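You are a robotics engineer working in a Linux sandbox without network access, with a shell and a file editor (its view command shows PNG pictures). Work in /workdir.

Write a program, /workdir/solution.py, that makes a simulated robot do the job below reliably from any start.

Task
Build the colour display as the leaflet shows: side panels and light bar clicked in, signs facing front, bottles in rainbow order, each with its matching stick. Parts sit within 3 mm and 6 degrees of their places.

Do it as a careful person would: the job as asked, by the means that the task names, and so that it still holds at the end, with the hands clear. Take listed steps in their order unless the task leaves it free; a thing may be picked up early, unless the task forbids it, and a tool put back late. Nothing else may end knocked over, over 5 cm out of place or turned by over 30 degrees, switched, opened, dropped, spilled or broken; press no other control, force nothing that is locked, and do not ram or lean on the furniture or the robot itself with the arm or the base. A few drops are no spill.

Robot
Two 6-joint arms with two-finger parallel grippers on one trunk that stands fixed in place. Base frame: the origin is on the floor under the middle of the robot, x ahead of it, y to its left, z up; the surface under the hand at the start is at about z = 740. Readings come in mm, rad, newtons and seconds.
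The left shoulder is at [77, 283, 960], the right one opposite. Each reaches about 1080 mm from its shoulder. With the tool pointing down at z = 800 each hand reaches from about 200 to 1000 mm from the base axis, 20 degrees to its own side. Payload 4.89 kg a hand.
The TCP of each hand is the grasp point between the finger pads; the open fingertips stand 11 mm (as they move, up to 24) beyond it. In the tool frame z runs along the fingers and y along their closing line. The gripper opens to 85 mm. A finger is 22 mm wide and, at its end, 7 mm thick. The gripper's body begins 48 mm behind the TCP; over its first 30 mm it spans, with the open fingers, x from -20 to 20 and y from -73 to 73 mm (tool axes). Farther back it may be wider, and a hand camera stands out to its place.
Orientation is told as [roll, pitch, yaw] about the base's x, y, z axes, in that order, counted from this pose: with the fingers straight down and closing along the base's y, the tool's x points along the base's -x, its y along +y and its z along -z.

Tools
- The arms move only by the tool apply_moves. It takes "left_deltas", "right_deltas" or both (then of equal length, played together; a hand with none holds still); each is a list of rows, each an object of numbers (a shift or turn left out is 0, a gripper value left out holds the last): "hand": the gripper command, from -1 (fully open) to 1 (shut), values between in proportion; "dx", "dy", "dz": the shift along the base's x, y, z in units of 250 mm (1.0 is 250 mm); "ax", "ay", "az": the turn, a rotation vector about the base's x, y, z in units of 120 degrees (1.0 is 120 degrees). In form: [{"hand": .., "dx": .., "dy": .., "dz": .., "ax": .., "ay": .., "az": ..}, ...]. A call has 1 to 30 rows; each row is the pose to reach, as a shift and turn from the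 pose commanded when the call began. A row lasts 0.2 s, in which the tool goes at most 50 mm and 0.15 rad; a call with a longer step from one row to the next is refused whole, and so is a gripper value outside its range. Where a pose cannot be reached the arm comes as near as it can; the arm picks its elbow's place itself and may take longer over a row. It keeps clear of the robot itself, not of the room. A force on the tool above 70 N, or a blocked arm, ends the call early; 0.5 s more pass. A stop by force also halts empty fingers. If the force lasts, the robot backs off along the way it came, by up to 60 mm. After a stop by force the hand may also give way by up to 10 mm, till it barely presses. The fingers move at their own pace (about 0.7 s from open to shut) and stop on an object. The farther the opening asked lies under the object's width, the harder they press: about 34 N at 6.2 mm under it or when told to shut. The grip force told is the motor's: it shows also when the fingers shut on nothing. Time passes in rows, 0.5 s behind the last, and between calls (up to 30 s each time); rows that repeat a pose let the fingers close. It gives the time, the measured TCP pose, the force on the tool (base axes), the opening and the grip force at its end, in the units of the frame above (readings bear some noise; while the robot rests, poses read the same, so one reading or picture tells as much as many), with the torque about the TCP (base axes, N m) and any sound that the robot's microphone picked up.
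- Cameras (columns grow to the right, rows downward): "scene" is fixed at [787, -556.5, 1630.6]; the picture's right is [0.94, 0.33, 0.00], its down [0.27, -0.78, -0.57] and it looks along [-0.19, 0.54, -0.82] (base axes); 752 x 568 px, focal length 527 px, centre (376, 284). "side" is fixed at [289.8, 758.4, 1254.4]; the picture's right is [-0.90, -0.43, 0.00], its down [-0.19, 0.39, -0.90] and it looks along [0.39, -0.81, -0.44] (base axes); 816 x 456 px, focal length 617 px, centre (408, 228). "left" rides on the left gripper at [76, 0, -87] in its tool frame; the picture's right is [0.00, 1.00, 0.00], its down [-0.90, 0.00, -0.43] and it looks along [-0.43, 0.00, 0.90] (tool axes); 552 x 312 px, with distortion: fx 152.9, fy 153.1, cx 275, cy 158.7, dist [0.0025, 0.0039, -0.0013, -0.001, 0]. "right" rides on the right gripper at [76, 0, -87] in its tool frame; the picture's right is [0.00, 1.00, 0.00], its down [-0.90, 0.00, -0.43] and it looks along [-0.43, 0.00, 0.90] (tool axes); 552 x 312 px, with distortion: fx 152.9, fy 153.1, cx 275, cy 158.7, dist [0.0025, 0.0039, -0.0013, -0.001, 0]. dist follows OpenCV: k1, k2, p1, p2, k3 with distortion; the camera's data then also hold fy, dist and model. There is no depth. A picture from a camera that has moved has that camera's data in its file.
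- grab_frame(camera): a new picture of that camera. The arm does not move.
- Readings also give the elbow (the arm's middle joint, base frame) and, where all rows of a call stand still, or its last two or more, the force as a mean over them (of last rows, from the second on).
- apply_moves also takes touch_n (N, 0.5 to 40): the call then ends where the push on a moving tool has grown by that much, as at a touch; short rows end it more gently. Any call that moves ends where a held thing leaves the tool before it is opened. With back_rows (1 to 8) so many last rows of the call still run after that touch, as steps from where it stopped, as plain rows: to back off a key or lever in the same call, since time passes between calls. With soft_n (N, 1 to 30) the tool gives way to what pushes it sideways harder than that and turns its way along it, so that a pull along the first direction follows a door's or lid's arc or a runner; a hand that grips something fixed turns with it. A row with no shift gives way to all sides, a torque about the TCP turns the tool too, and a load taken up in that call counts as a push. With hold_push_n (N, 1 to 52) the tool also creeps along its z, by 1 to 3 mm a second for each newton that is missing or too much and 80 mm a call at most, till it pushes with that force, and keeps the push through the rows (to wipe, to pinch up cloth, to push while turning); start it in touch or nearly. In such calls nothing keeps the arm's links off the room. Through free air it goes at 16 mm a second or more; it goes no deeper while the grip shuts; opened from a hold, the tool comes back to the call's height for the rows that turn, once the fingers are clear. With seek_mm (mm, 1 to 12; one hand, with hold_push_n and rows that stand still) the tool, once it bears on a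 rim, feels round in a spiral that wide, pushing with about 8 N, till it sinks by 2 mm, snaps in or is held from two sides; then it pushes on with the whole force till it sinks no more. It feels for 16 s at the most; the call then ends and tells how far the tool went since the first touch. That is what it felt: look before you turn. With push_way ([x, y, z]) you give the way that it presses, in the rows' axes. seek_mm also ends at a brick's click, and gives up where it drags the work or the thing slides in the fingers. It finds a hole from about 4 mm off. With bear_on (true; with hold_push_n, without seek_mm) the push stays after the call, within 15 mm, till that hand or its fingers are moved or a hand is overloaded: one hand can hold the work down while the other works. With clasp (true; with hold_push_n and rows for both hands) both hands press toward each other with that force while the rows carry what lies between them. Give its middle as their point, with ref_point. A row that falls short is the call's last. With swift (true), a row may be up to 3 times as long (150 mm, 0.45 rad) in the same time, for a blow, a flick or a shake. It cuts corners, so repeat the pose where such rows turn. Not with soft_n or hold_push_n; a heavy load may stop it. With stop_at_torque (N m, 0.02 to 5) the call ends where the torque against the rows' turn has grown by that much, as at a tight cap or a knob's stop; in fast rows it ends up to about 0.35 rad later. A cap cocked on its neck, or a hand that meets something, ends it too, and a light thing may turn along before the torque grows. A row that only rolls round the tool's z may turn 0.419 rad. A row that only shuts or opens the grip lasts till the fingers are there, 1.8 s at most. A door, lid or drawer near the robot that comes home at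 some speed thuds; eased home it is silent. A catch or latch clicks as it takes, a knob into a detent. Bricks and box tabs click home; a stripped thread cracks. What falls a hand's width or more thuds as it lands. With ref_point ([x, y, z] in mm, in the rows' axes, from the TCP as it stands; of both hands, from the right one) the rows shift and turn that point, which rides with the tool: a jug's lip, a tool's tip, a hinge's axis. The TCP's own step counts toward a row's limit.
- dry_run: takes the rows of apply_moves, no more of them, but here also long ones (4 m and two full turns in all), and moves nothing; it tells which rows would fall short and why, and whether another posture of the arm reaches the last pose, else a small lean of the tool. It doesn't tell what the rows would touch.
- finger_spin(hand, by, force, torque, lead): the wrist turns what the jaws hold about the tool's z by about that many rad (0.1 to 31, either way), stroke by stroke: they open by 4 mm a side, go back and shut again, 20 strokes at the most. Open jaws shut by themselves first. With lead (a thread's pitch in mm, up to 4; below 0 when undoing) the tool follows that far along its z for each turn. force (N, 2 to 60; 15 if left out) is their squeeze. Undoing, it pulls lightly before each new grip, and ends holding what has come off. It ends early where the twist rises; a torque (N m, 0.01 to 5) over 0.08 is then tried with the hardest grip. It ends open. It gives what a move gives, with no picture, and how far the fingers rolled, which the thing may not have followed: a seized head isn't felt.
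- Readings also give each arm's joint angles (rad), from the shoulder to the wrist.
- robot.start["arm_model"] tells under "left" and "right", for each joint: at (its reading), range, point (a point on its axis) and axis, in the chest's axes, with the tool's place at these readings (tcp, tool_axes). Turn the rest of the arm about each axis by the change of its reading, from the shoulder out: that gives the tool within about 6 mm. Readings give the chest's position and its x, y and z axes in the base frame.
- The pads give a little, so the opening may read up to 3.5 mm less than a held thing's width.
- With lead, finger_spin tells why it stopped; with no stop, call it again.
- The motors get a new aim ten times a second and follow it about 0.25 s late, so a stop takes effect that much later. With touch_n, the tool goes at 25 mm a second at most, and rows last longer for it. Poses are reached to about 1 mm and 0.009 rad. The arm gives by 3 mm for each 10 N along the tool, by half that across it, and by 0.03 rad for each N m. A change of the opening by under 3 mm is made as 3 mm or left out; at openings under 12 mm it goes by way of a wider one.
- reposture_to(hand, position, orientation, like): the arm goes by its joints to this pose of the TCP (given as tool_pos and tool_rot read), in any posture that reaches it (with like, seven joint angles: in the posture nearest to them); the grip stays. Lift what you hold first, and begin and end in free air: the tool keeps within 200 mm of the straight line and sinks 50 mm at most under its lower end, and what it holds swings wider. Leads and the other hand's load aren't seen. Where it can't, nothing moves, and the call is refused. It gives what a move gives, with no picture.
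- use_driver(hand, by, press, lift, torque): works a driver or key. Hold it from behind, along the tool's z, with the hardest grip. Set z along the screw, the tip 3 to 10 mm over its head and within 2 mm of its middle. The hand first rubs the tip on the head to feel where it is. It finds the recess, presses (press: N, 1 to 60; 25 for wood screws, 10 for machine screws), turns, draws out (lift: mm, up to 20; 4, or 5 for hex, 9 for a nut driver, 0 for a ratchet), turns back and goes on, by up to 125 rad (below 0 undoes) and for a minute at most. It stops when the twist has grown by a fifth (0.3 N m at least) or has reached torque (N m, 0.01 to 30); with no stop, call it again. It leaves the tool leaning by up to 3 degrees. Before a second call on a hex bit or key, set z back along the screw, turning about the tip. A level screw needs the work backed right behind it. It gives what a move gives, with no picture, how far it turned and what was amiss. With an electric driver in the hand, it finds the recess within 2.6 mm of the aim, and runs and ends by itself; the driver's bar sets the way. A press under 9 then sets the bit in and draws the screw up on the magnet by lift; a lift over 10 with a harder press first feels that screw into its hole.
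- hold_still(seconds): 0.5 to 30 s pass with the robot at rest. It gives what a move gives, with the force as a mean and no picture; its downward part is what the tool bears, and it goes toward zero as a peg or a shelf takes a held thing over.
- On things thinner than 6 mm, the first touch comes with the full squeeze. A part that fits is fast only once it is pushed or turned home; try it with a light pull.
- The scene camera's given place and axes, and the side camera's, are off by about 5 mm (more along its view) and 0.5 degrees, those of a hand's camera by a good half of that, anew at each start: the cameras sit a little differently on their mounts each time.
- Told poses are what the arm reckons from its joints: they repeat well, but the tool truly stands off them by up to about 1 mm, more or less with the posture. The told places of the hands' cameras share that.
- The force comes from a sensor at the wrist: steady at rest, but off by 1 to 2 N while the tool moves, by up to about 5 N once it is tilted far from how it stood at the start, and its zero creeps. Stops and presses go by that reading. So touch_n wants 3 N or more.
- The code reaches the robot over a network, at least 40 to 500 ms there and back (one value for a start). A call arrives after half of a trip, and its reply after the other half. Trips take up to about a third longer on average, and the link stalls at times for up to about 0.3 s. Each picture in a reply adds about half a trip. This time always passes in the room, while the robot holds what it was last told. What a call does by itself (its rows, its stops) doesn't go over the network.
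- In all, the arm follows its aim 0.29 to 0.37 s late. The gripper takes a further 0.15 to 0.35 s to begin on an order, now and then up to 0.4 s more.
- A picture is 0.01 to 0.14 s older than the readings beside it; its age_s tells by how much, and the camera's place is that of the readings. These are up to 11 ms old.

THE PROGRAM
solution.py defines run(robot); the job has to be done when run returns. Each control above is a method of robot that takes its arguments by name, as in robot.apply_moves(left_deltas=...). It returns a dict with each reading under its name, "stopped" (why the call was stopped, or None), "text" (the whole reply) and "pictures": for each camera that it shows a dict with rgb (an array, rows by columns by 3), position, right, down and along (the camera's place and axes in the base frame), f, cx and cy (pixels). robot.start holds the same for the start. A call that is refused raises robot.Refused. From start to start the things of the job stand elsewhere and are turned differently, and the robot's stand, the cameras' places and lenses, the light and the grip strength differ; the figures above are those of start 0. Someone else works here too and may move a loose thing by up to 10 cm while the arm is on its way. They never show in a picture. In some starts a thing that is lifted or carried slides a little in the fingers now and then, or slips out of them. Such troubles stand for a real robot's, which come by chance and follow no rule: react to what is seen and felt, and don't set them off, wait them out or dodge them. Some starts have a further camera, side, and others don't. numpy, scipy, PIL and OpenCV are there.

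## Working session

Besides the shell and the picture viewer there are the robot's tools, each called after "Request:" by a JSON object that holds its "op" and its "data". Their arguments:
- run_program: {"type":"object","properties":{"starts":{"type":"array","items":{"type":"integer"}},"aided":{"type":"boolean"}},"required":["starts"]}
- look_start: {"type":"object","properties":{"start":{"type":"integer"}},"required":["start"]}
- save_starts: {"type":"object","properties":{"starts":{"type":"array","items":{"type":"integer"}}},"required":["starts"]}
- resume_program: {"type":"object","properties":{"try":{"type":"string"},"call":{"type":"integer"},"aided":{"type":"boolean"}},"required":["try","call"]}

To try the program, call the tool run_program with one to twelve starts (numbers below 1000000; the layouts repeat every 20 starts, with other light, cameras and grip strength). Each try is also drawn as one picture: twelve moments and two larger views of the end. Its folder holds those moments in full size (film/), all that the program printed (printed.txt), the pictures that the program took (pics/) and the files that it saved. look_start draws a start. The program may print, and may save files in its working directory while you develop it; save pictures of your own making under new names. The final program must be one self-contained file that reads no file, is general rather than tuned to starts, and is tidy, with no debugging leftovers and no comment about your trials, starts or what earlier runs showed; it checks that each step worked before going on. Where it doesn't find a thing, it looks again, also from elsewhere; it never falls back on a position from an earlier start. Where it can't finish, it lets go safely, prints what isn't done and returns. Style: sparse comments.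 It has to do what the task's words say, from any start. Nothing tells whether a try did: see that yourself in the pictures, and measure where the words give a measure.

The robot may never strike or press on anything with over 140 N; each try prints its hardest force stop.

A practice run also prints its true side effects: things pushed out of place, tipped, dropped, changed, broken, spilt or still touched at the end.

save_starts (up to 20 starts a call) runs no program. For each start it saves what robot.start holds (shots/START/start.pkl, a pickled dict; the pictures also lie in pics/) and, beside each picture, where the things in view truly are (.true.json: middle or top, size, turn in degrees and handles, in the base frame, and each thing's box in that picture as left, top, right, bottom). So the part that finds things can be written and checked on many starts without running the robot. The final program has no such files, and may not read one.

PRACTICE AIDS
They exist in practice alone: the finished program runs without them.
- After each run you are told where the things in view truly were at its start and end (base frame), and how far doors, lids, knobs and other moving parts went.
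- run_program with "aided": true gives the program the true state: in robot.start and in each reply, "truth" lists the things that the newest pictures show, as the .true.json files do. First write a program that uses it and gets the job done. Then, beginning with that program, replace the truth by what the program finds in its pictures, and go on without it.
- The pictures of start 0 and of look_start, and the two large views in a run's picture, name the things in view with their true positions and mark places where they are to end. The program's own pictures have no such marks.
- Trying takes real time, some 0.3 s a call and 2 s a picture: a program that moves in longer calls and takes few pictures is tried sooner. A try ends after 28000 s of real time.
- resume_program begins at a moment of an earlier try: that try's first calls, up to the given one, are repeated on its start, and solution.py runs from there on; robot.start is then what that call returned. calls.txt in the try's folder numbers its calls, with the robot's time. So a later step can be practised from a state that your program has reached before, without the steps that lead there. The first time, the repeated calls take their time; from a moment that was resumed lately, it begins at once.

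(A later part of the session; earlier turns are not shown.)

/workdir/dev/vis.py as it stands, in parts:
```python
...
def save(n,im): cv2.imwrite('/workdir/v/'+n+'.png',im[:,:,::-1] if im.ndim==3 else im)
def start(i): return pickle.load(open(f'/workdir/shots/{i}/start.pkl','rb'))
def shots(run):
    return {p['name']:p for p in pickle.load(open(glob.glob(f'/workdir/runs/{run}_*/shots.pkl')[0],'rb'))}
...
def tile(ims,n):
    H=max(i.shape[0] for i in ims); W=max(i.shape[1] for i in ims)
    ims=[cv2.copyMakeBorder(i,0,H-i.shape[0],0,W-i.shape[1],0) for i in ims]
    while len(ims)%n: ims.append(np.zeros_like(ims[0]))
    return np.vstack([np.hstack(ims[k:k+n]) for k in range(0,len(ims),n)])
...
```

View /workdir/v/a.png

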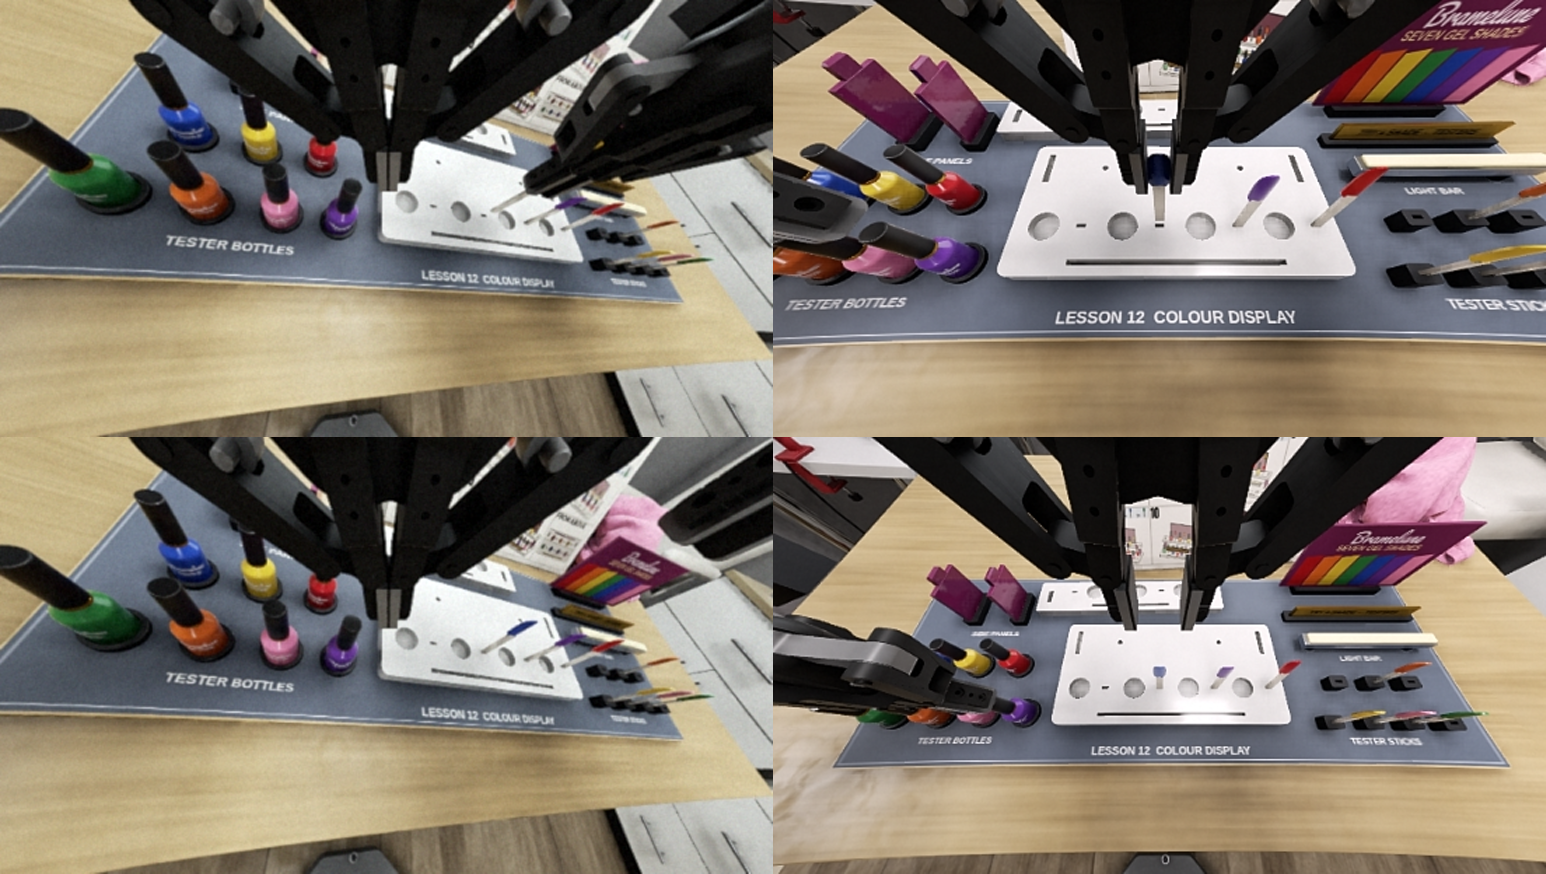

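```bash
cd /workdir/dev; cat > m0.py <<'E'
import numpy as np, pickle, cv2
from scipy.spatial.transform import Rotation as Rot
np.set_printoptions(precision=2,suppress=True,linewidth=170)
DOWN = np.diag([-1.0, 1, -1, 1])
def pose(at=(0, 0, 0), roll=0, pitch=0, yaw=0):
    T = np.eye(4)
    T[:3, :3] = Rot.from_euler("xyz", [roll, pitch, yaw], degrees=True).as_matrix()
    T[:3, 3] = at
    return T
inv=np.linalg.inv
def shifted(T, by):
    T = T.copy(); T[:3, 3] += by; return T
def gap(A, B):
    return B[:3, 3] - A[:3, 3], Rot.from_matrix(B[:3, :3] @ A[:3, :3].T).as_rotvec()
def moved(T, shift, turn):
    T = shifted(T, shift); T[:3, :3] = Rot.from_rotvec(turn).as_matrix() @ T[:3, :3]; return T
LOG=open('log.txt','w')
def log(*a): print(*a,file=LOG,flush=True)
def extra(r):
    return [l[:90] for l in r['text'].split('\n') if not l.startswith(('left','right','chest','t:'))]
class Lost(Exception): pass
class Hand:
    def __init__(s, robot, side):
        s.robot, s.side = robot, side; s.opening = 85.0; s.sign=1 if side=='left' else -1; s.holding=False
        s.read(robot.start); s.aim = s.pose.copy()
    def read(s, r):
        s.r = r
        s.pose = pose(r[s.side+"_tool_pos"], *np.degrees(r[s.side+"_tool_rot"])) @ DOWN
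        s.width = r[s.side+"_width"]; s.force=np.array(r[s.side+'_wrist_force'])
    def st(s,n): log('  ',n,s.r['t'],s.pose[:3,3],np.degrees(s.r[s.side+'_tool_rot']),'F',s.force,'w',s.width,s.r[s.side+'_grasp_force'],*extra(s.r))
    def play(s, *goals, step=45, opening=None, rest=0, **options):
        if opening is not None: s.opening = opening
        path, last = [], s.aim
        for goal in goals or [s.aim]:
            d, v = gap(last, goal)
            n = int(max(1, np.ceil(np.linalg.norm(d)/step), np.ceil(np.linalg.norm(v)/0.14)))
            path += [moved(last, d*i/n, v*i/n) for i in range(1, n+1)]
            last = goal
        path += [last]*rest
        for k in range(0, len(path), 30):
            rows = []
            for T in path[k:k+30]:
                d, v = gap(s.aim, T)
                rows.append(dict(zip(("dx","dy","dz","ax","ay","az","hand"), map(float,[*d/250, *np.degrees(v)/120, 1-s.opening/42.5]))))
            s.read(s.robot.apply_moves(**{s.side+"_deltas": rows}, **options))
            if s.r["stopped"]:
                s.aim = min(path[k:k+30], key=lambda T: np.linalg.norm(gap(T, s.pose)[0])).copy(); s.aim[2,3]=s.pose[2,3]
                break
            s.aim = path[k:k+30][-1]
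        if s.holding and s.width<2:
            s.st('LOST'); s.holding=False; raise Lost()
        return s.r["stopped"]
    def sync(s, up=3):
        T = s.aim.copy(); T[:3,3]=s.pose[:3,3]+[0,0,up]
        s.read(s.robot.reposture_to(hand=s.side, position=list(T[:3,3]), orientation=list(Rot.from_matrix((T@DOWN)[:3,:3]).as_euler("xyz")), like=s.r[s.side+"_joint angles"]))
        s.aim = T
    def go(s,*goals,**k):
        for i in range(2):
            stop=s.play(*goals,**k); d,v=gap(goals[-1],s.pose)
            if not stop and np.linalg.norm(d)<1.6 and np.linalg.norm(v)<.014: return
            s.st('OFF'); log('      ',s.side,d,v*1000)
            try: s.sync()
            except s.robot.Refused as e: log('REFUSED',e); s.aim=s.pose.copy()
            goals=goals[-1:]
SH=[]; TR={}
def snap(h,name,hands,cam=None):
    r=h.robot.grab_frame(camera=cam or h.side)
    p=dict(r['pictures'][cam or h.side]); p.update(name=name,cam=cam or h.side,tp=h.pose[:3,3].copy(),tR=h.pose[:3,:3].copy(),w=h.width,hands={g.side:(g.pose.copy(),g.width) for g in hands},truth=r.get('truth'))
    for t in r.get('truth',[]):
        o=TR.get(t['name'])
        if o and (np.linalg.norm(np.subtract(o['centre'],t['centre']))>2 or abs(o['tilt']-t['tilt'])>1):
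            log('      ~',name,t['name'],t['centre'],'by',np.subtract(t['centre'],o['centre']),t['yaw'],t['tilt'])
        TR[t['name']]=t
    SH.append(p); return p
def dump(): pickle.dump(SH,open('shots.pkl','wb'))
E
cat > e2.py <<'E'
def run(robot):
  try:
    L=Hand(robot,'left'); R=Hand(robot,'right'); HH=(L,R)
    for t in robot.start['truth']: TR[t['name']]=t
    h=TR['header sign']['centre']
    B=pose([h[0]-148.2,h[1]+278.45,765]); log(B[:3,3])
    UP=np.array([0,0,1.])
    for a in HH: a.aim=pose()@DOWN; a.sync()
    def at(T,z): T=T.copy(); T[2,3]=z; return T
    def travel(a,T,z,**k):
        z=max(z,T[2,3]); a.go(at(a.aim,max(z,a.aim[2,3])),at(a.aim,max(z,a.aim[2,3])),at(T,z),at(T,z),T,**k)
    def park(a): travel(a,B@pose([-110,a.sign*380,190])@DOWN,950,opening=0)
    CAM=pose([76,0,-87])
    jobs=[]
    for y,s in((232.2,-128),(298.7,128)): jobs.append(('panel%d'%s,None,L,(105,y,-14),(40,s,-10),pose([0,0,75]),24,10,30,0))
    jobs.append(('bar',None,R,(43,-278,-14),(40,0,-8),pose([0,0,37],yaw=90),34,8,35,0))
    jobs.append(('shelf','upper display shelf',R,None,(40,0,58),pose([0,0,23],yaw=90),72,12,0,7))
    jobs.append(('header','header sign',R,None,(59,0,62),pose([0,0,115],yaw=90),30,10,0,58))
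    for c,y in(('red',82),('orange',12),('yellow',-58)): jobs.append((c+'B',c+' tester bottle',L,None,(31,y,63),pose([-2,0,73],pitch=-10),28,9,0,35))
    for c,y in(('red',82),('orange',12),('yellow',-58)): jobs.append((c+'S',c+' tester stick',R,None,(31,y-33,63),pose([-1,0,79],pitch=-10),28,9,0,39.5))
    low=(('green',117),('blue',47),('purple',-23),('pink',-93))
    for c,y in low: jobs.append((c+'B',c+' tester bottle',L,None,(-26,y,-9),pose([-2,0,73],pitch=-10),28,9,0,35))
    for c,y in low: jobs.append((c+'S',c+' tester stick',R,None,(-26,y-33,-9),pose([-1,0,79],pitch=-10),28,9,0,39.5))
    jobs.append(('sign',None,R,(93,-278,-16),(-59,0,-8),pose([0,0,45],yaw=90),20,8,0,0))
    ref={n:np.array(t['centre']) for n,t in TR.items() if 'bottle' in n}; B0=B.copy()
    park(R); n=int(h[0]+h[1])//50
    for name,tn,a,src,dst,G,wo,depth,snapf,mid in jobs:
      try:
        o=R if a is L else L; G=G@DOWN; log(name,a.r['t'])
        if src: P=B@pose(src)
        else: P=pose(np.array(TR[tn]['centre'])-UP*mid)
        if a.sign*(o.aim[1,3]-B[1,3])>-250 and name in('shelf','panel-128','bar','redS','greenB','greenS','redB'): park(o)
        travel(a,shifted(P@G,UP*85),950,opening=wo,rest=1); snap(a,name+'.pre',HH)
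        if tn:
            t=TR[tn]; P=pose(np.array(t['centre'])-UP*mid,yaw=(t['yaw']+180)%180-90 if name=='shelf' else 0)
            if name[-1]=='S': P=P@pose([-.7,0,.5])
            if name=='shelf' and t['yaw']>0:
                log('FLIPPED'); P=P@pose(yaw=180); 
                travel(a,shifted(P@pose(yaw=90)@G,UP*150),950);travel(a,shifted(P@G,UP*85),950)
            ref.pop(tn,None)
        a.go(shifted(P@G,UP*50),P@G,step=25); a.play(opening=0); a.st('grip')
        if a.width<2: raise Lost()
        a.holding=True
        a.go(shifted(a.aim,UP*20),step=6)
        S=B@pose(dst); lean=0;wall=0
        if name[-1]=='S': n+=1; lean,wall=((-2.7,2),(-2,2),(-1.5,2))[n%3]
        if name=='sign': lean=-4
        goal=S@pose(pitch=lean)@G
        if name=='sign': goal=S@pose([0,0,6])@pose(pitch=lean)@pose([0,0,-6])@G
        hov=shifted(goal,UP*(depth+8))
        zc=max(hov[2,3],845+G[2,3]) if dst[2]<0 or name in('shelf','header') else 925+G[2,3]
        if name=='sign': zc=900
        if name=='shelf' and t['yaw']>0: travel(a,shifted(P@pose(yaw=90)@G,UP*150),950)
        if G[1,1]>.5: O=B@pose(np.array(dst)+[-110,o.sign*190,205 if dst[2]<0 else 180],roll=-20*o.sign)@DOWN@inv(CAM)
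        else: O=B@pose([dst[0]-190,150,max(dst[2]+150,200)],roll=-15,pitch=-15)@DOWN@inv(CAM)
        if dst[2]>0 and G[1,1]>.5: O=shifted(O,[-20,0,0])
        travel(o,O,O[2,3],opening=0)
        travel(a,hov,zc,rest=1); a.st('hover'); snap(a,name+'.own',HH); snap(o,name+'.obs',HH)
        if tn:
            t=TR[tn]; log('   INHAND',name,(inv(a.pose@inv(G))@np.r_[t['centre'],1])[:3]-UP*mid,t['yaw'],t['tilt'])
        d=np.median([np.array(TR[k]['centre'])-v for k,v in ref.items()],0); d[2]=0
        goal=shifted(goal,B0[:3,3]+d-B[:3,3]); B=shifted(B0,d)
        if abs(d).max()>.2: log('   MAT',d)
        foot=inv(G)[:3,3]; goal=shifted(goal,(goal[:3,:3]-a.pose[:3,:3])@foot)
        a.play(shifted(goal,UP*(3 if name=='sign' else -6)),step=2,touch_n=4); a.st('touch'); dz=a.pose[2,3]-goal[2,3]; log('   DZ',name,round(dz,1))
        if dz>depth-3.5:
            a.play(rest=3,hold_push_n=5,seek_mm=3,push_way=[0,0,-1]); a.st('seek'); dz=a.pose[2,3]-goal[2,3]; log('   DZ2',name,round(dz,1))
        if snapf: a.play(rest=8,hold_push_n=snapf); a.st('push')
        if wall: a.play(shifted(a.aim,[wall,0,1]),step=.5); a.st('wall')
        a.holding=False
        a.play(opening=10 if name=='sign' else a.width+10); a.st('open')
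        a.play(shifted(a.aim,UP*(70 if name!='sign' else 90)),step=20); a.aim[:3,:3]=goal[:3,:3]; a.sync()
        snap(o,name+'.done',HH)
        if tn:
            t=TR[tn]; log('   RESULT',name,lean,np.array(t['centre'])-(B@pose(dst))[:3,3]-UP*mid,t['yaw'],t['tilt'])
            if 'bottle' in tn: ref[tn]=np.array(t['centre'])-d
      except Lost:
        print('lost',name,a.r['t']); log('   LOST',name); snap(a,name+'.lost',HH); snap(a,name+'.lostS',HH,'scene'); a.play(shifted(a.aim,UP*60)); a.aim=a.pose.copy(); a.sync()
    travel(L,B@pose([-150,100,170],pitch=-25)@DOWN,950); park(R); snap(L,'end',HH); snap(R,'endR',HH); park(L); snap(R,'endS',HH,'scene')
    for name,tn,a,src,dst,G,wo,depth,snapf,mid in jobs:
        if tn: t=TR[tn]; log('FINAL',name,np.array(t['centre'])-(B@pose(dst))[:3,3]-UP*mid,t['yaw'],t['tilt'])
  finally: dump()
E
cat m0.py e2.py > ../solution.py
```

```text
(no output)
```

Request:
{"op": "run_program", "data": {"starts": [0,2], "aided": true}}

```text
start 0: the program ran to its end; ended at 719 s after 316 calls; force stops 0; side effects: none; picture: runs/010_start0/film.png
truly, at the start (base frame, mm): upper display shelf middle [829.0, 0.0, 756.0], turned -90.0 degrees; header sign middle [845.0, -278.0, 809.0], turned -90.0 degrees; red tester bottle middle [707.0, 210.0, 784.0], turned -115.0 degrees; orange tester bottle middle [642.0, 290.0, 784.0], turned -78.0 degrees; yellow tester bottle middle [707.0, 265.0, 784.0], turned -91.0 degrees; red tester stick middle [630.0, -333.0, 788.0], turned -90.0 degrees; orange tester stick middle [680.0, -264.0, 788.0], turned -90.0 degrees; yellow tester stick middle [630.0, -195.0, 788.0], turned -90.0 degrees; green tester bottle middle [642.0, 345.0, 784.0], turned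 -104.0 degrees; blue tester bottle middle [707.0, 320.0, 784.0], turned -67.0 degrees; purple tester bottle middle [642.0, 185.0, 784.0], turned -80.0 degrees; pink tester bottle middle [642.0, 235.0, 784.0], turned -93.0 degrees; green tester stick middle [630.0, -287.0, 788.0], turned -90.0 degrees; blue tester stick middle [680.0, -218.0, 788.0], turned -90.0 degrees; purple tester stick middle [680.0, -310.0, 788.0], turned -90.0 degrees; pink tester stick middle [630.0, -241.0, 788.0], turned -90.0 degrees
truly, at the end (base frame, mm): upper display shelf middle [738.0, 0.0, 830.0], turned -90.0 degrees; header sign middle [757.0, 0.0, 885.0], turned -90.0 degrees; red tester bottle middle [729.0, 82.0, 863.0], turned -116.0 degrees; orange tester bottle middle [728.0, 12.0, 863.0], turned -78.0 degrees; yellow tester bottle middle [716.0, -39.0, 852.0], turned -130.0 degrees; red tester stick middle [726.0, 49.0, 867.0], turned -90.0 degrees; orange tester stick middle [733.0, -21.0, 867.0], turned -90.0 degrees; yellow tester stick middle [708.0, -96.0, 767.0], turned 48.0 degrees; green tester bottle middle [672.0, 118.0, 791.0], turned -104.0 degrees; blue tester bottle middle [671.0, 47.0, 791.0], turned -67.0 degrees; purple tester bottle middle [672.0, -22.0, 791.0], turned -76.0 degrees; pink tester bottle middle [696.0, -105.0, 778.0], turned -98.0 degrees; green tester stick middle [683.0, 87.0, 767.0], turned -90.0 degrees; blue tester stick middle [676.0, 14.0, 795.0], turned -90.0 degrees; purple tester stick middle [676.0, -56.0, 795.0], turned -90.0 degrees; pink tester stick middle [673.0, -126.0, 795.0], turned -90.0 degrees

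start 2: the program ran to its end; ended at 752 s after 340 calls; force stops 2, the hardest at 92 N; side effects: none; picture: runs/010_start2/film.png
truly, at the start (base frame, mm): upper display shelf middle [836.0, 83.0, 756.0], turned 78.0 degrees; header sign middle [845.0, -228.0, 809.0], turned -90.0 degrees; red tester bottle middle [707.0, 260.0, 784.0], turned -115.0 degrees; orange tester bottle middle [642.0, 340.0, 784.0], turned -78.0 degrees; yellow tester bottle middle [707.0, 315.0, 784.0], turned -91.0 degrees; red tester stick middle [630.0, -283.0, 788.0], turned -90.0 degrees; orange tester stick middle [680.0, -214.0, 788.0], turned -90.0 degrees; yellow tester stick middle [630.0, -145.0, 788.0], turned -90.0 degrees; green tester bottle middle [642.0, 395.0, 784.0], turned -104.0 degrees; blue tester bottle middle [707.0, 370.0, 784.0], turned -67.0 degrees; purple tester bottle middle [642.0, 235.0, 784.0], turned -80.0 degrees; pink tester bottle middle [642.0, 285.0, 784.0], turned -93.0 degrees; green tester stick middle [630.0, -237.0, 788.0], turned -90.0 degrees; blue tester stick middle [680.0, -168.0, 788.0], turned -90.0 degrees; purple tester stick middle [680.0, -260.0, 788.0], turned -90.0 degrees; pink tester stick middle [630.0, -191.0, 788.0], turned -90.0 degrees
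truly, at the end (base frame, mm): upper display shelf middle [760.0, 56.0, 777.0], turned -89.0 degrees; header sign middle [833.0, 46.0, 751.0], turned -87.0 degrees; red tester bottle middle [740.0, 133.0, 796.0], turned -113.0 degrees; orange tester bottle middle [741.0, 49.0, 762.0], turned 7.0 degrees; yellow tester bottle middle [742.0, -49.0, 762.0], turned 178.0 degrees; red tester stick middle [720.0, 95.0, 772.0], turned -86.0 degrees; orange tester stick middle [717.0, 28.0, 781.0], turned -87.0 degrees; yellow tester stick middle [718.0, -16.0, 767.0], turned 178.0 degrees; green tester bottle middle [686.0, 215.0, 762.0], turned 1.0 degrees; blue tester bottle middle [672.0, 95.0, 800.0], turned -68.0 degrees; purple tester bottle middle [675.0, 24.0, 800.0], turned -64.0 degrees; pink tester bottle middle [675.0, -46.0, 800.0], turned -76.0 degrees; green tester stick middle [667.0, 130.0, 767.0], turned -90.0 degrees; blue tester stick middle [704.0, 60.0, 782.0], turned -85.0 degrees; purple tester stick middle [727.0, -12.0, 767.0], turned -53.0 degrees; pink tester stick middle [712.0, -76.0, 768.0], turned -89.0 degrees
```

```bash
cd /workdir; grep -E "^[a-zA-Z]|INHAND|DZ|RESULT|LOST|OFF|MAT|heard|~" runs/010_start0/log.txt | grep -v FINAL | grep -v "\.own" | grep -v "\.done" | cut -c1-190
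```

```text
panel-128 1.1
   DZ panel-128 1.1
   push 32.5 [ 737.2 -127.8  829.9] [-0.11 -0.11  0.  ] F [-5.7  3.9 30.5] w 6.1 32.5 heard: snap
panel128 38.4
   DZ panel128 1.0
   push 64.8 [737.  128.3 829.7] [ 0.   -0.11  0.  ] F [-8.1  2.5 30.5] w 6.1 32.2 heard: snap
bar 53.2
   DZ bar 0.1
   push 101.5 [737.1   0.9 789. ] [-0.29 -0.23 90.13] F [-6.7 -3.6 33.5] w 18.1 33.8 heard: snap
shelf 107.3
   INHAND shelf [ 0.3  -0.33 -0.3 ] -90.0 0
   DZ shelf 0.5
   RESULT shelf 0 [ 0.2  -0.45  0.  ] -90.0 0
header 139.1
   INHAND header [-0.8  -0.63  0.2 ] -90.0 0
   DZ header -0.1
   RESULT header 0 [ 0.2  -0.45  0.  ] -90.0 0
redB 152.3
   INHAND redB [ 0.45  0.44 -0.29] -115.0 0
   DZ redB 0.2
   RESULT redB 0 [0.2  0.55 0.  ] -115.0 0
orangeB 197.7
   INHAND orangeB [-0.33  0.14  0.19] -78.0 0
   DZ orangeB -0.1
   RESULT orangeB 0 [ 0.2  -0.45  0.  ] -78.0 0
yellowB 224.9
   INHAND yellowB [-0.03 -0.26 -0.01] -91.0 0
   DZ yellowB 0.1
   RESULT yellowB 0 [ 0.2  -0.45  0.  ] -91.0 0
redS 238.1
   INHAND redS [ 0.61  0.56 -0.34] -90.0 2
   DZ redS 9.3
   DZ2 redS 0.4
   RESULT redS -2.7 [-1.8   0.55  0.5 ] -90.0 6
orangeS 291.3
   INHAND orangeS [-0.64  0.78 -0.44] -90.0 1
   DZ orangeS 9.5
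   DZ2 orangeS 0.5
   RESULT orangeS -2 [ 5.2  -0.45 -0.5 ] -90.0 6
yellowS 326.6
   INHAND yellowS [0.07 0.49 0.66] -90.0 0
   DZ yellowS 9.0
   DZ2 yellowS 8.1
   RESULT yellowS -1.5 [ -25.8    -9.45 -100.5 ] 62.0 90
greenB 340.0
   OFF 395.4 [667.9 116.9 844.7] [ 0.11 -9.85 -0.17] F [-0.1  0.5 -0.5] w 14.8 33.5
   INHAND greenB [ 1.09 -0.37  0.81] -104.0 1
   DZ greenB -0.4
   RESULT greenB 0 [1.2  0.55 0.  ] -104.0 0
blueB 408.5
   INHAND blueB [-0.86 -0.12 -0.1 ] -67.0 0
   DZ blueB 0.4
   RESULT blueB 0 [ 0.2  -0.45  0.  ] -67.0 0
purpleB 435.6
   INHAND purpleB [  0.52  -0.39 -15.8 ] -73.0 0
   DZ purpleB 15.6
   DZ2 purpleB 15.3
   RESULT purpleB 0 [1.2  0.55 0.  ] -76.0 0
pinkB 478.2
   INHAND pinkB [-0.13  0.3  -0.01] -93.0 0
   DZ pinkB 11.8
   DZ2 pinkB 7.5
   RESULT pinkB 0 [ 24.2  -21.45 -13.  ] -100.0 90
greenS 491.4
   INHAND greenS [ 0.2   0.81 -0.21] -90.0 2
   DZ greenS 9.4
   DZ2 greenS 8.2
   RESULT greenS -2.7 [  6.2    2.55 -28.5 ] -90.0 88
blueS 573.5
   INHAND blueS [-0.35  0.86 -0.34] -90.0 1
   DZ blueS 9.6
   DZ2 blueS 0.3
   RESULT blueS -2 [ 5.2  -0.45 -0.5 ] -90.0 6
purpleS 609.5
   INHAND purpleS [-0.45  0.1   0.77] -90.0 1
   DZ purpleS 8.9
   DZ2 purpleS -0.2
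   RESULT purpleS -1.5 [ 5.2  -0.45 -0.5 ] -90.0 6
pinkS 645.2
   INHAND pinkS [-0.16  0.61  0.32] -90.0 2
   DZ pinkS 8.6
   DZ2 pinkS -0.4
   RESULT pinkS -2.7 [ 2.2  -0.45 -0.5 ] -90.0 2
sign 677.0
   DZ sign 2.5
```

```bash
cd /workdir; head -60 runs/010_start2/log.txt | cut -c1-220
```

```text
[696.8   50.45 765.  ]
panel-128 1.7
   grip 13.9 [801.7 281.3 825.9] [-0.4  0.   0. ] F [ 0.  -2.5  0.2] w 5.9 34.7
   hover 22.4 [736.8 -77.6 847.4] [0. 0. 0.] F [-0.4  0.3  0.5] w 5.9 34.5
   touch 26.4 [736.9 -77.8 830.9] [0. 0. 0.] F [-0.4  0.3  0.2] w 5.9 34.3 stopped in row 11 (left hand): the force on the tool changed by as much as was asked; the 
   DZ panel-128 0.9
   push 29.1 [736.7 -78.2 829.8] [-0.11  0.    0.  ] F [-6.5  4.3 29.7] w 5.9 34.6 heard: snap
   open 31.5 [736.9 -78.2 829.8] [ 0.   -0.11  0.  ] F [-0.3  0.3  0.2] w 16.1 0.0
panel128 34.6
   grip 43.0 [802.  349.1 826.1] [ 0.   -0.11  0.  ] F [-0.1  0.6  0.5] w 5.9 34.5
   hover 51.0 [736.7 178.  848.2] [ 0.   -0.11  0.  ] F [-0.3  0.1 -0.2] w 5.9 34.8
   touch 55.1 [736.8 178.3 831.4] [ 0.   -0.11  0.  ] F [-0.1  0.   1. ] w 5.9 34.9 stopped in row 11 (left hand): the force on the tool changed by as much as was asked; the 
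   DZ panel128 1.4
   push 57.9 [737.  177.8 830.2] [-0.11 -0.11  0.  ] F [-5.6  0.3 30.2] w 5.9 34.2 heard: snap
   open 60.2 [737.2 177.9 830.2] [ 0.   -0.11  0.  ] F [-0.2  0.4  0. ] w 16.1 0.1
bar 47.7
   grip 75.7 [ 740.1 -227.6  788.3] [-0.06 -0.11 90.13] F [ 0.5 -0.9  0.6] w 18.0 35.7
   hover 84.2 [737.   50.7 810.2] [-0.17 -0.11 90.13] F [ 0.4 -0.3  0.2] w 18.0 36.4
   touch 88.3 [736.8  50.6 794.3] [-0.63 -0.11 90.07] F [ 0.5 -0.4  1.4] w 18.0 35.7 stopped in row 12 (right hand): the force on the tool changed by as much as was asked; the
   DZ bar 0.3
   push 91.0 [736.9  50.7 792.3] [-0.63  0.11 90.07] F [-6.6 -3.7 33. ] w 18.0 35.6 heard: snap
   open 93.2 [736.9  50.7 792.4] [-0.63  0.11 90.01] F [0.4 0.2 0.3] w 27.9 0.0
shelf 96.1
   OFF 102.3 [805.9  73.1 949.6] [-0.11 -0.11 90.01] F [-0.1  0.3  0.4] w 72.4 0.1
       right [-30.1  -9.9  92.6] [ 2.  -2.   0.2]
   OFF 105.0 [823.2  77.6 887.2] [-0.4  -0.4  90.01] F [0.2 0.  0.5] w 72.4 0.1
       right [-12.8  -5.4  30.2] [ 7.   -7.    0.18]
FLIPPED
   OFF 107.8 [820.9  75.8 900.9] [-0.4  -0.23 90.01] F [0.4 0.2 0.2] w 72.4 0.0
       right [-15.1  -7.2 -21.1] [  -3.35   -8.61 1780.41]
   OFF 112.0 [820.   75.4 905.4] [  0.11  -0.52 -12.09] F [-0.2 -0.6 -0.3] w 72.4 0.1
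       right [-16.   -7.6 -16.6] [ 0.08 -9.22 -1.55]
   OFF 114.3 [817.5  74.  918.1] [  0.4   -0.29 -12.09] F [-0.3  0.6 -0.1] w 72.4 0.1
       right [-18.5  -9.   61.1] [  -0.43   -9.54 1569.24]
   OFF 118.5 [826.6  78.  876.9] [   0.52    0.4  -101.87] F [ 0.2 -0.5  0.3] w 72.4 0.1
       right [-9.4 -5.  19.9] [  4.99 -10.25   2.2 ]
   OFF 121.6 [833.9  82.  771.8] [   0.17    0.   -101.87] F [ 0.2 -0.2  0.6] w 72.4 0.0
       right [-2.1 -1.  -0.2] [-0.62 -2.94  2.24]
   grip 126.3 [836.   82.8 772.1] [   0.17    0.   -101.99] F [-0.3 -1.   0.1] w 56.1 34.9
   OFF 129.3 [834.2  82.1 811.3] [   0.17    0.11 -101.99] F [-0.2 -0.7 -2.5] w 56.1 35.4
       right [  -1.8   -0.9 -110.7] [    3.68    -1.58 -1570.56]
   OFF 133.3 [831.5  80.3 836.9] [  0.4   -0.11 -12.32] F [ 0.1 -0.1 -2.5] w 56.3 36.1
       right [ -4.5  -2.7 -85.1] [ 6.42 -3.43 -5.55]
   OFF 138.5 [828.9  78.1 857.5] [  0.4   -0.11 -12.32] F [ 0.2 -0.4 -2. ] w 56.3 36.0
       right [92.1  27.65 -8.5 ] [    7.69     3.25 -1785.78]
   OFF 143.5 [735.1  50.9 866.1] [-0.23 -0.29 89.78] F [ 1.3  2.9 -2.1] w 56.1 35.9
       right [-1.7   0.45  0.1 ] [ 4.99 -4.01 -3.81]
   hover 144.7 [735.1  50.7 868.6] [-0.11 -0.11 89.78] F [ 1.1 -0.3 -2.1] w 56.1 36.5
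      ~ shelf.own upper display shelf [735.0, 50.0, 853.0] by [-101.  -33.   97.] -91.0 4
   INHAND shelf [-0.13  0.27  0.4 ] -91.0 4
   touch 147.5 [735.1  51.2 865.1] [ 0.    0.52 89.78] F [ 0.1 -0.1 -2.4] w 56.1 35.7 stopped in row 4 (right hand): the force on the tool changed by as much as was asked; the 
   DZ shelf 19.1
   seek 158.7 [735.9  52.  824.8] [ 1.6  -8.65 89.61] F [-0.1 -1.6 -1. ] w 56.1 35.5 the right tool went since the first touch: [1.0, 0.1, -22.8] stopped in row 4 (right hand): it sank and bears again, or is held from tw
   DZ2 shelf -21.2
   open 160.2 [736.   52.3 825.1] [ 1.49 -8.59 89.61] F [-0.3 -1.4  0.8] w 66.9 0.0
      ~ shelf.done upper display shelf [757.0, 56.0, 777.0] by [ 22.   5. -76.] -89.0 90
   RESULT shelf 0 [ 20.2    5.55 -53.  ] -89.0 90
header 163.3
   grip 171.3 [ 845.  -227.6  866. ] [ 0.11  0.   90.24] F [0.2 0.1 0.6] w 4.0 32.1
   hover 178.5 [755.7  50.3 959.9] [ 0.11 -0.11 90.24] F [-0.3  0.2 -0.6] w 4.0 32.1
```

```bash
cd /workdir; grep -A9 -E "^(purpleB|yellowS|sign)" runs/010_start0/log.txt | cut -c1-250; grep FINAL runs/010_start0/log.txt | grep S; cd dev; cat > t.py <<'E'
from vis import *
S={p['name']:p for p in pickle.load(open('/workdir/runs/010_start0/shots.pkl','rb'))}
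save('a',tile([S[k+e]['rgb'][::-1,::-1] for k in('panel128','bar','shelf','header') for e in('.pre','.own','.obs')],3))
save('b',tile([S[k+e]['rgb'][::-1,::-1] for k in('orangeB','orangeS','purpleB','sign') for e in('.pre','.own','.obs')],3))
E
python3 t.py
```

```text
yellowS 326.6
   grip 335.6 [ 629.2 -195.3  828. ] [  0.   -10.08   0.11] F [-0.6  0.   0.4] w 14.1 33.6
   hover 343.9 [724.9 -90.6 923.8] [  0.17 -11.52  -0.11] F [-0.6 -0.3  0.7] w 14.1 33.8
      ~ yellowS.own yellow tester stick [727.0, -90.0, 885.0] by [ 96. 105.  97.] -90.0 0
   INHAND yellowS [0.07 0.49 0.66] -90.0 0
   touch 347.9 [725.  -90.7 915.9] [  0.17 -11.52  -0.11] F [-0.8  0.2  1.1] w 14.1 33.7 stopped in row 7 (right hand): the force on the tool changed by as much as was asked; the 
   DZ yellowS 9.0
   seek 365.6 [727.3 -90.1 915. ] [  0.52 -11.4   -0.63] F [-0.6  2.4  5.8] w 14.1 33.5 the right tool went since the first touch: [2.6, 0.6, -1.1]
   DZ2 yellowS 8.1
   wall 367.9 [729.8 -90.6 914.7] [  0.17 -11.4   -0.11] F [-1.8  1.3  2.6] w 14.1 34.1
--
purpleB 435.6
   grip 444.0 [640.2 185.  821.6] [ -0.11 -10.08  -0.11] F [-0.2 -0.3  0.2] w 14.8 33.9
   hover 451.8 [668.4 -22.5 845.8] [ -0.11 -10.08  -0.11] F [-0.1 -0.2 -0.1] w 14.8 34.0
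      ~ purpleB.own purple tester bottle [671.0, -23.0, 792.0] by [  29. -208.    8.] -73.0 0
   INHAND purpleB [  0.52  -0.39 -15.8 ] -73.0 0
   touch 455.0 [668.7 -22.7 844.6] [ -0.11 -10.08  -0.11] F [ 0.2 -0.3  0.7] w 14.8 33.6 stopped in row 4 (left hand): the force on the tool changed by as much as was asked; the c
   DZ purpleB 15.6
   seek 472.8 [670.8 -22.4 844.3] [ 0.52 -9.97 -0.97] F [-2.   2.4  4.9] w 14.4 34.0 the left tool went since the first touch: [2.3, 0.3, -0.2]
   DZ2 purpleB 15.3
   open 474.9 [670.8 -22.5 844.3] [ 0.52 -9.97 -0.97] F [ 0.1 -0.1  0.3] w 24.3 0.0
--
sign 677.0
   grip 686.8 [ 789.9 -277.6  794.4] [ 0.    0.   90.01] F [-0.6  0.  -0.2] w 4.0 30.1
   hover 695.8 [635.    0.7 817.8] [-4.07  0.   89.78] F [-0.5 -0.1 -0.6] w 4.0 30.9
      ~ sign.own yellow tester bottle [716.0, -39.0, 852.0] by [-12.  19. -11.] -130.0 76
   touch 699.8 [635.4   0.7 804.4] [-4.18  0.11 89.9 ] F [0.1 0.6 0.1] w 4.0 30.4
   DZ sign 2.5
   open 701.5 [635.4   0.7 804.4] [-4.18  0.11 89.9 ] F [-0.4  0.4  0.1] w 10.1 0.2
      ~ sign.done green tester stick [683.0, 87.0, 767.0] by [6. 0. 0.] -90.0 88
FINAL shelf [ 1.2  -0.45  0.  ] -90.0 0
FINAL header [ 1.2  -0.45  0.  ] -90.0 0
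FINAL redS [-1.8  -0.45 -0.5 ] -90.0 6
FINAL orangeS [ 5.2  -0.45 -0.5 ] -90.0 6
FINAL yellowS [ -19.8    -5.45 -100.5 ] 48.0 90
FINAL greenS [ 12.2    2.55 -28.5 ] -90.0 88
FINAL blueS [ 5.2  -0.45 -0.5 ] -90.0 6
FINAL purpleS [ 5.2  -0.45 -0.5 ] -90.0 6
FINAL pinkS [ 2.2  -0.45 -0.5 ] -90.0 2
```

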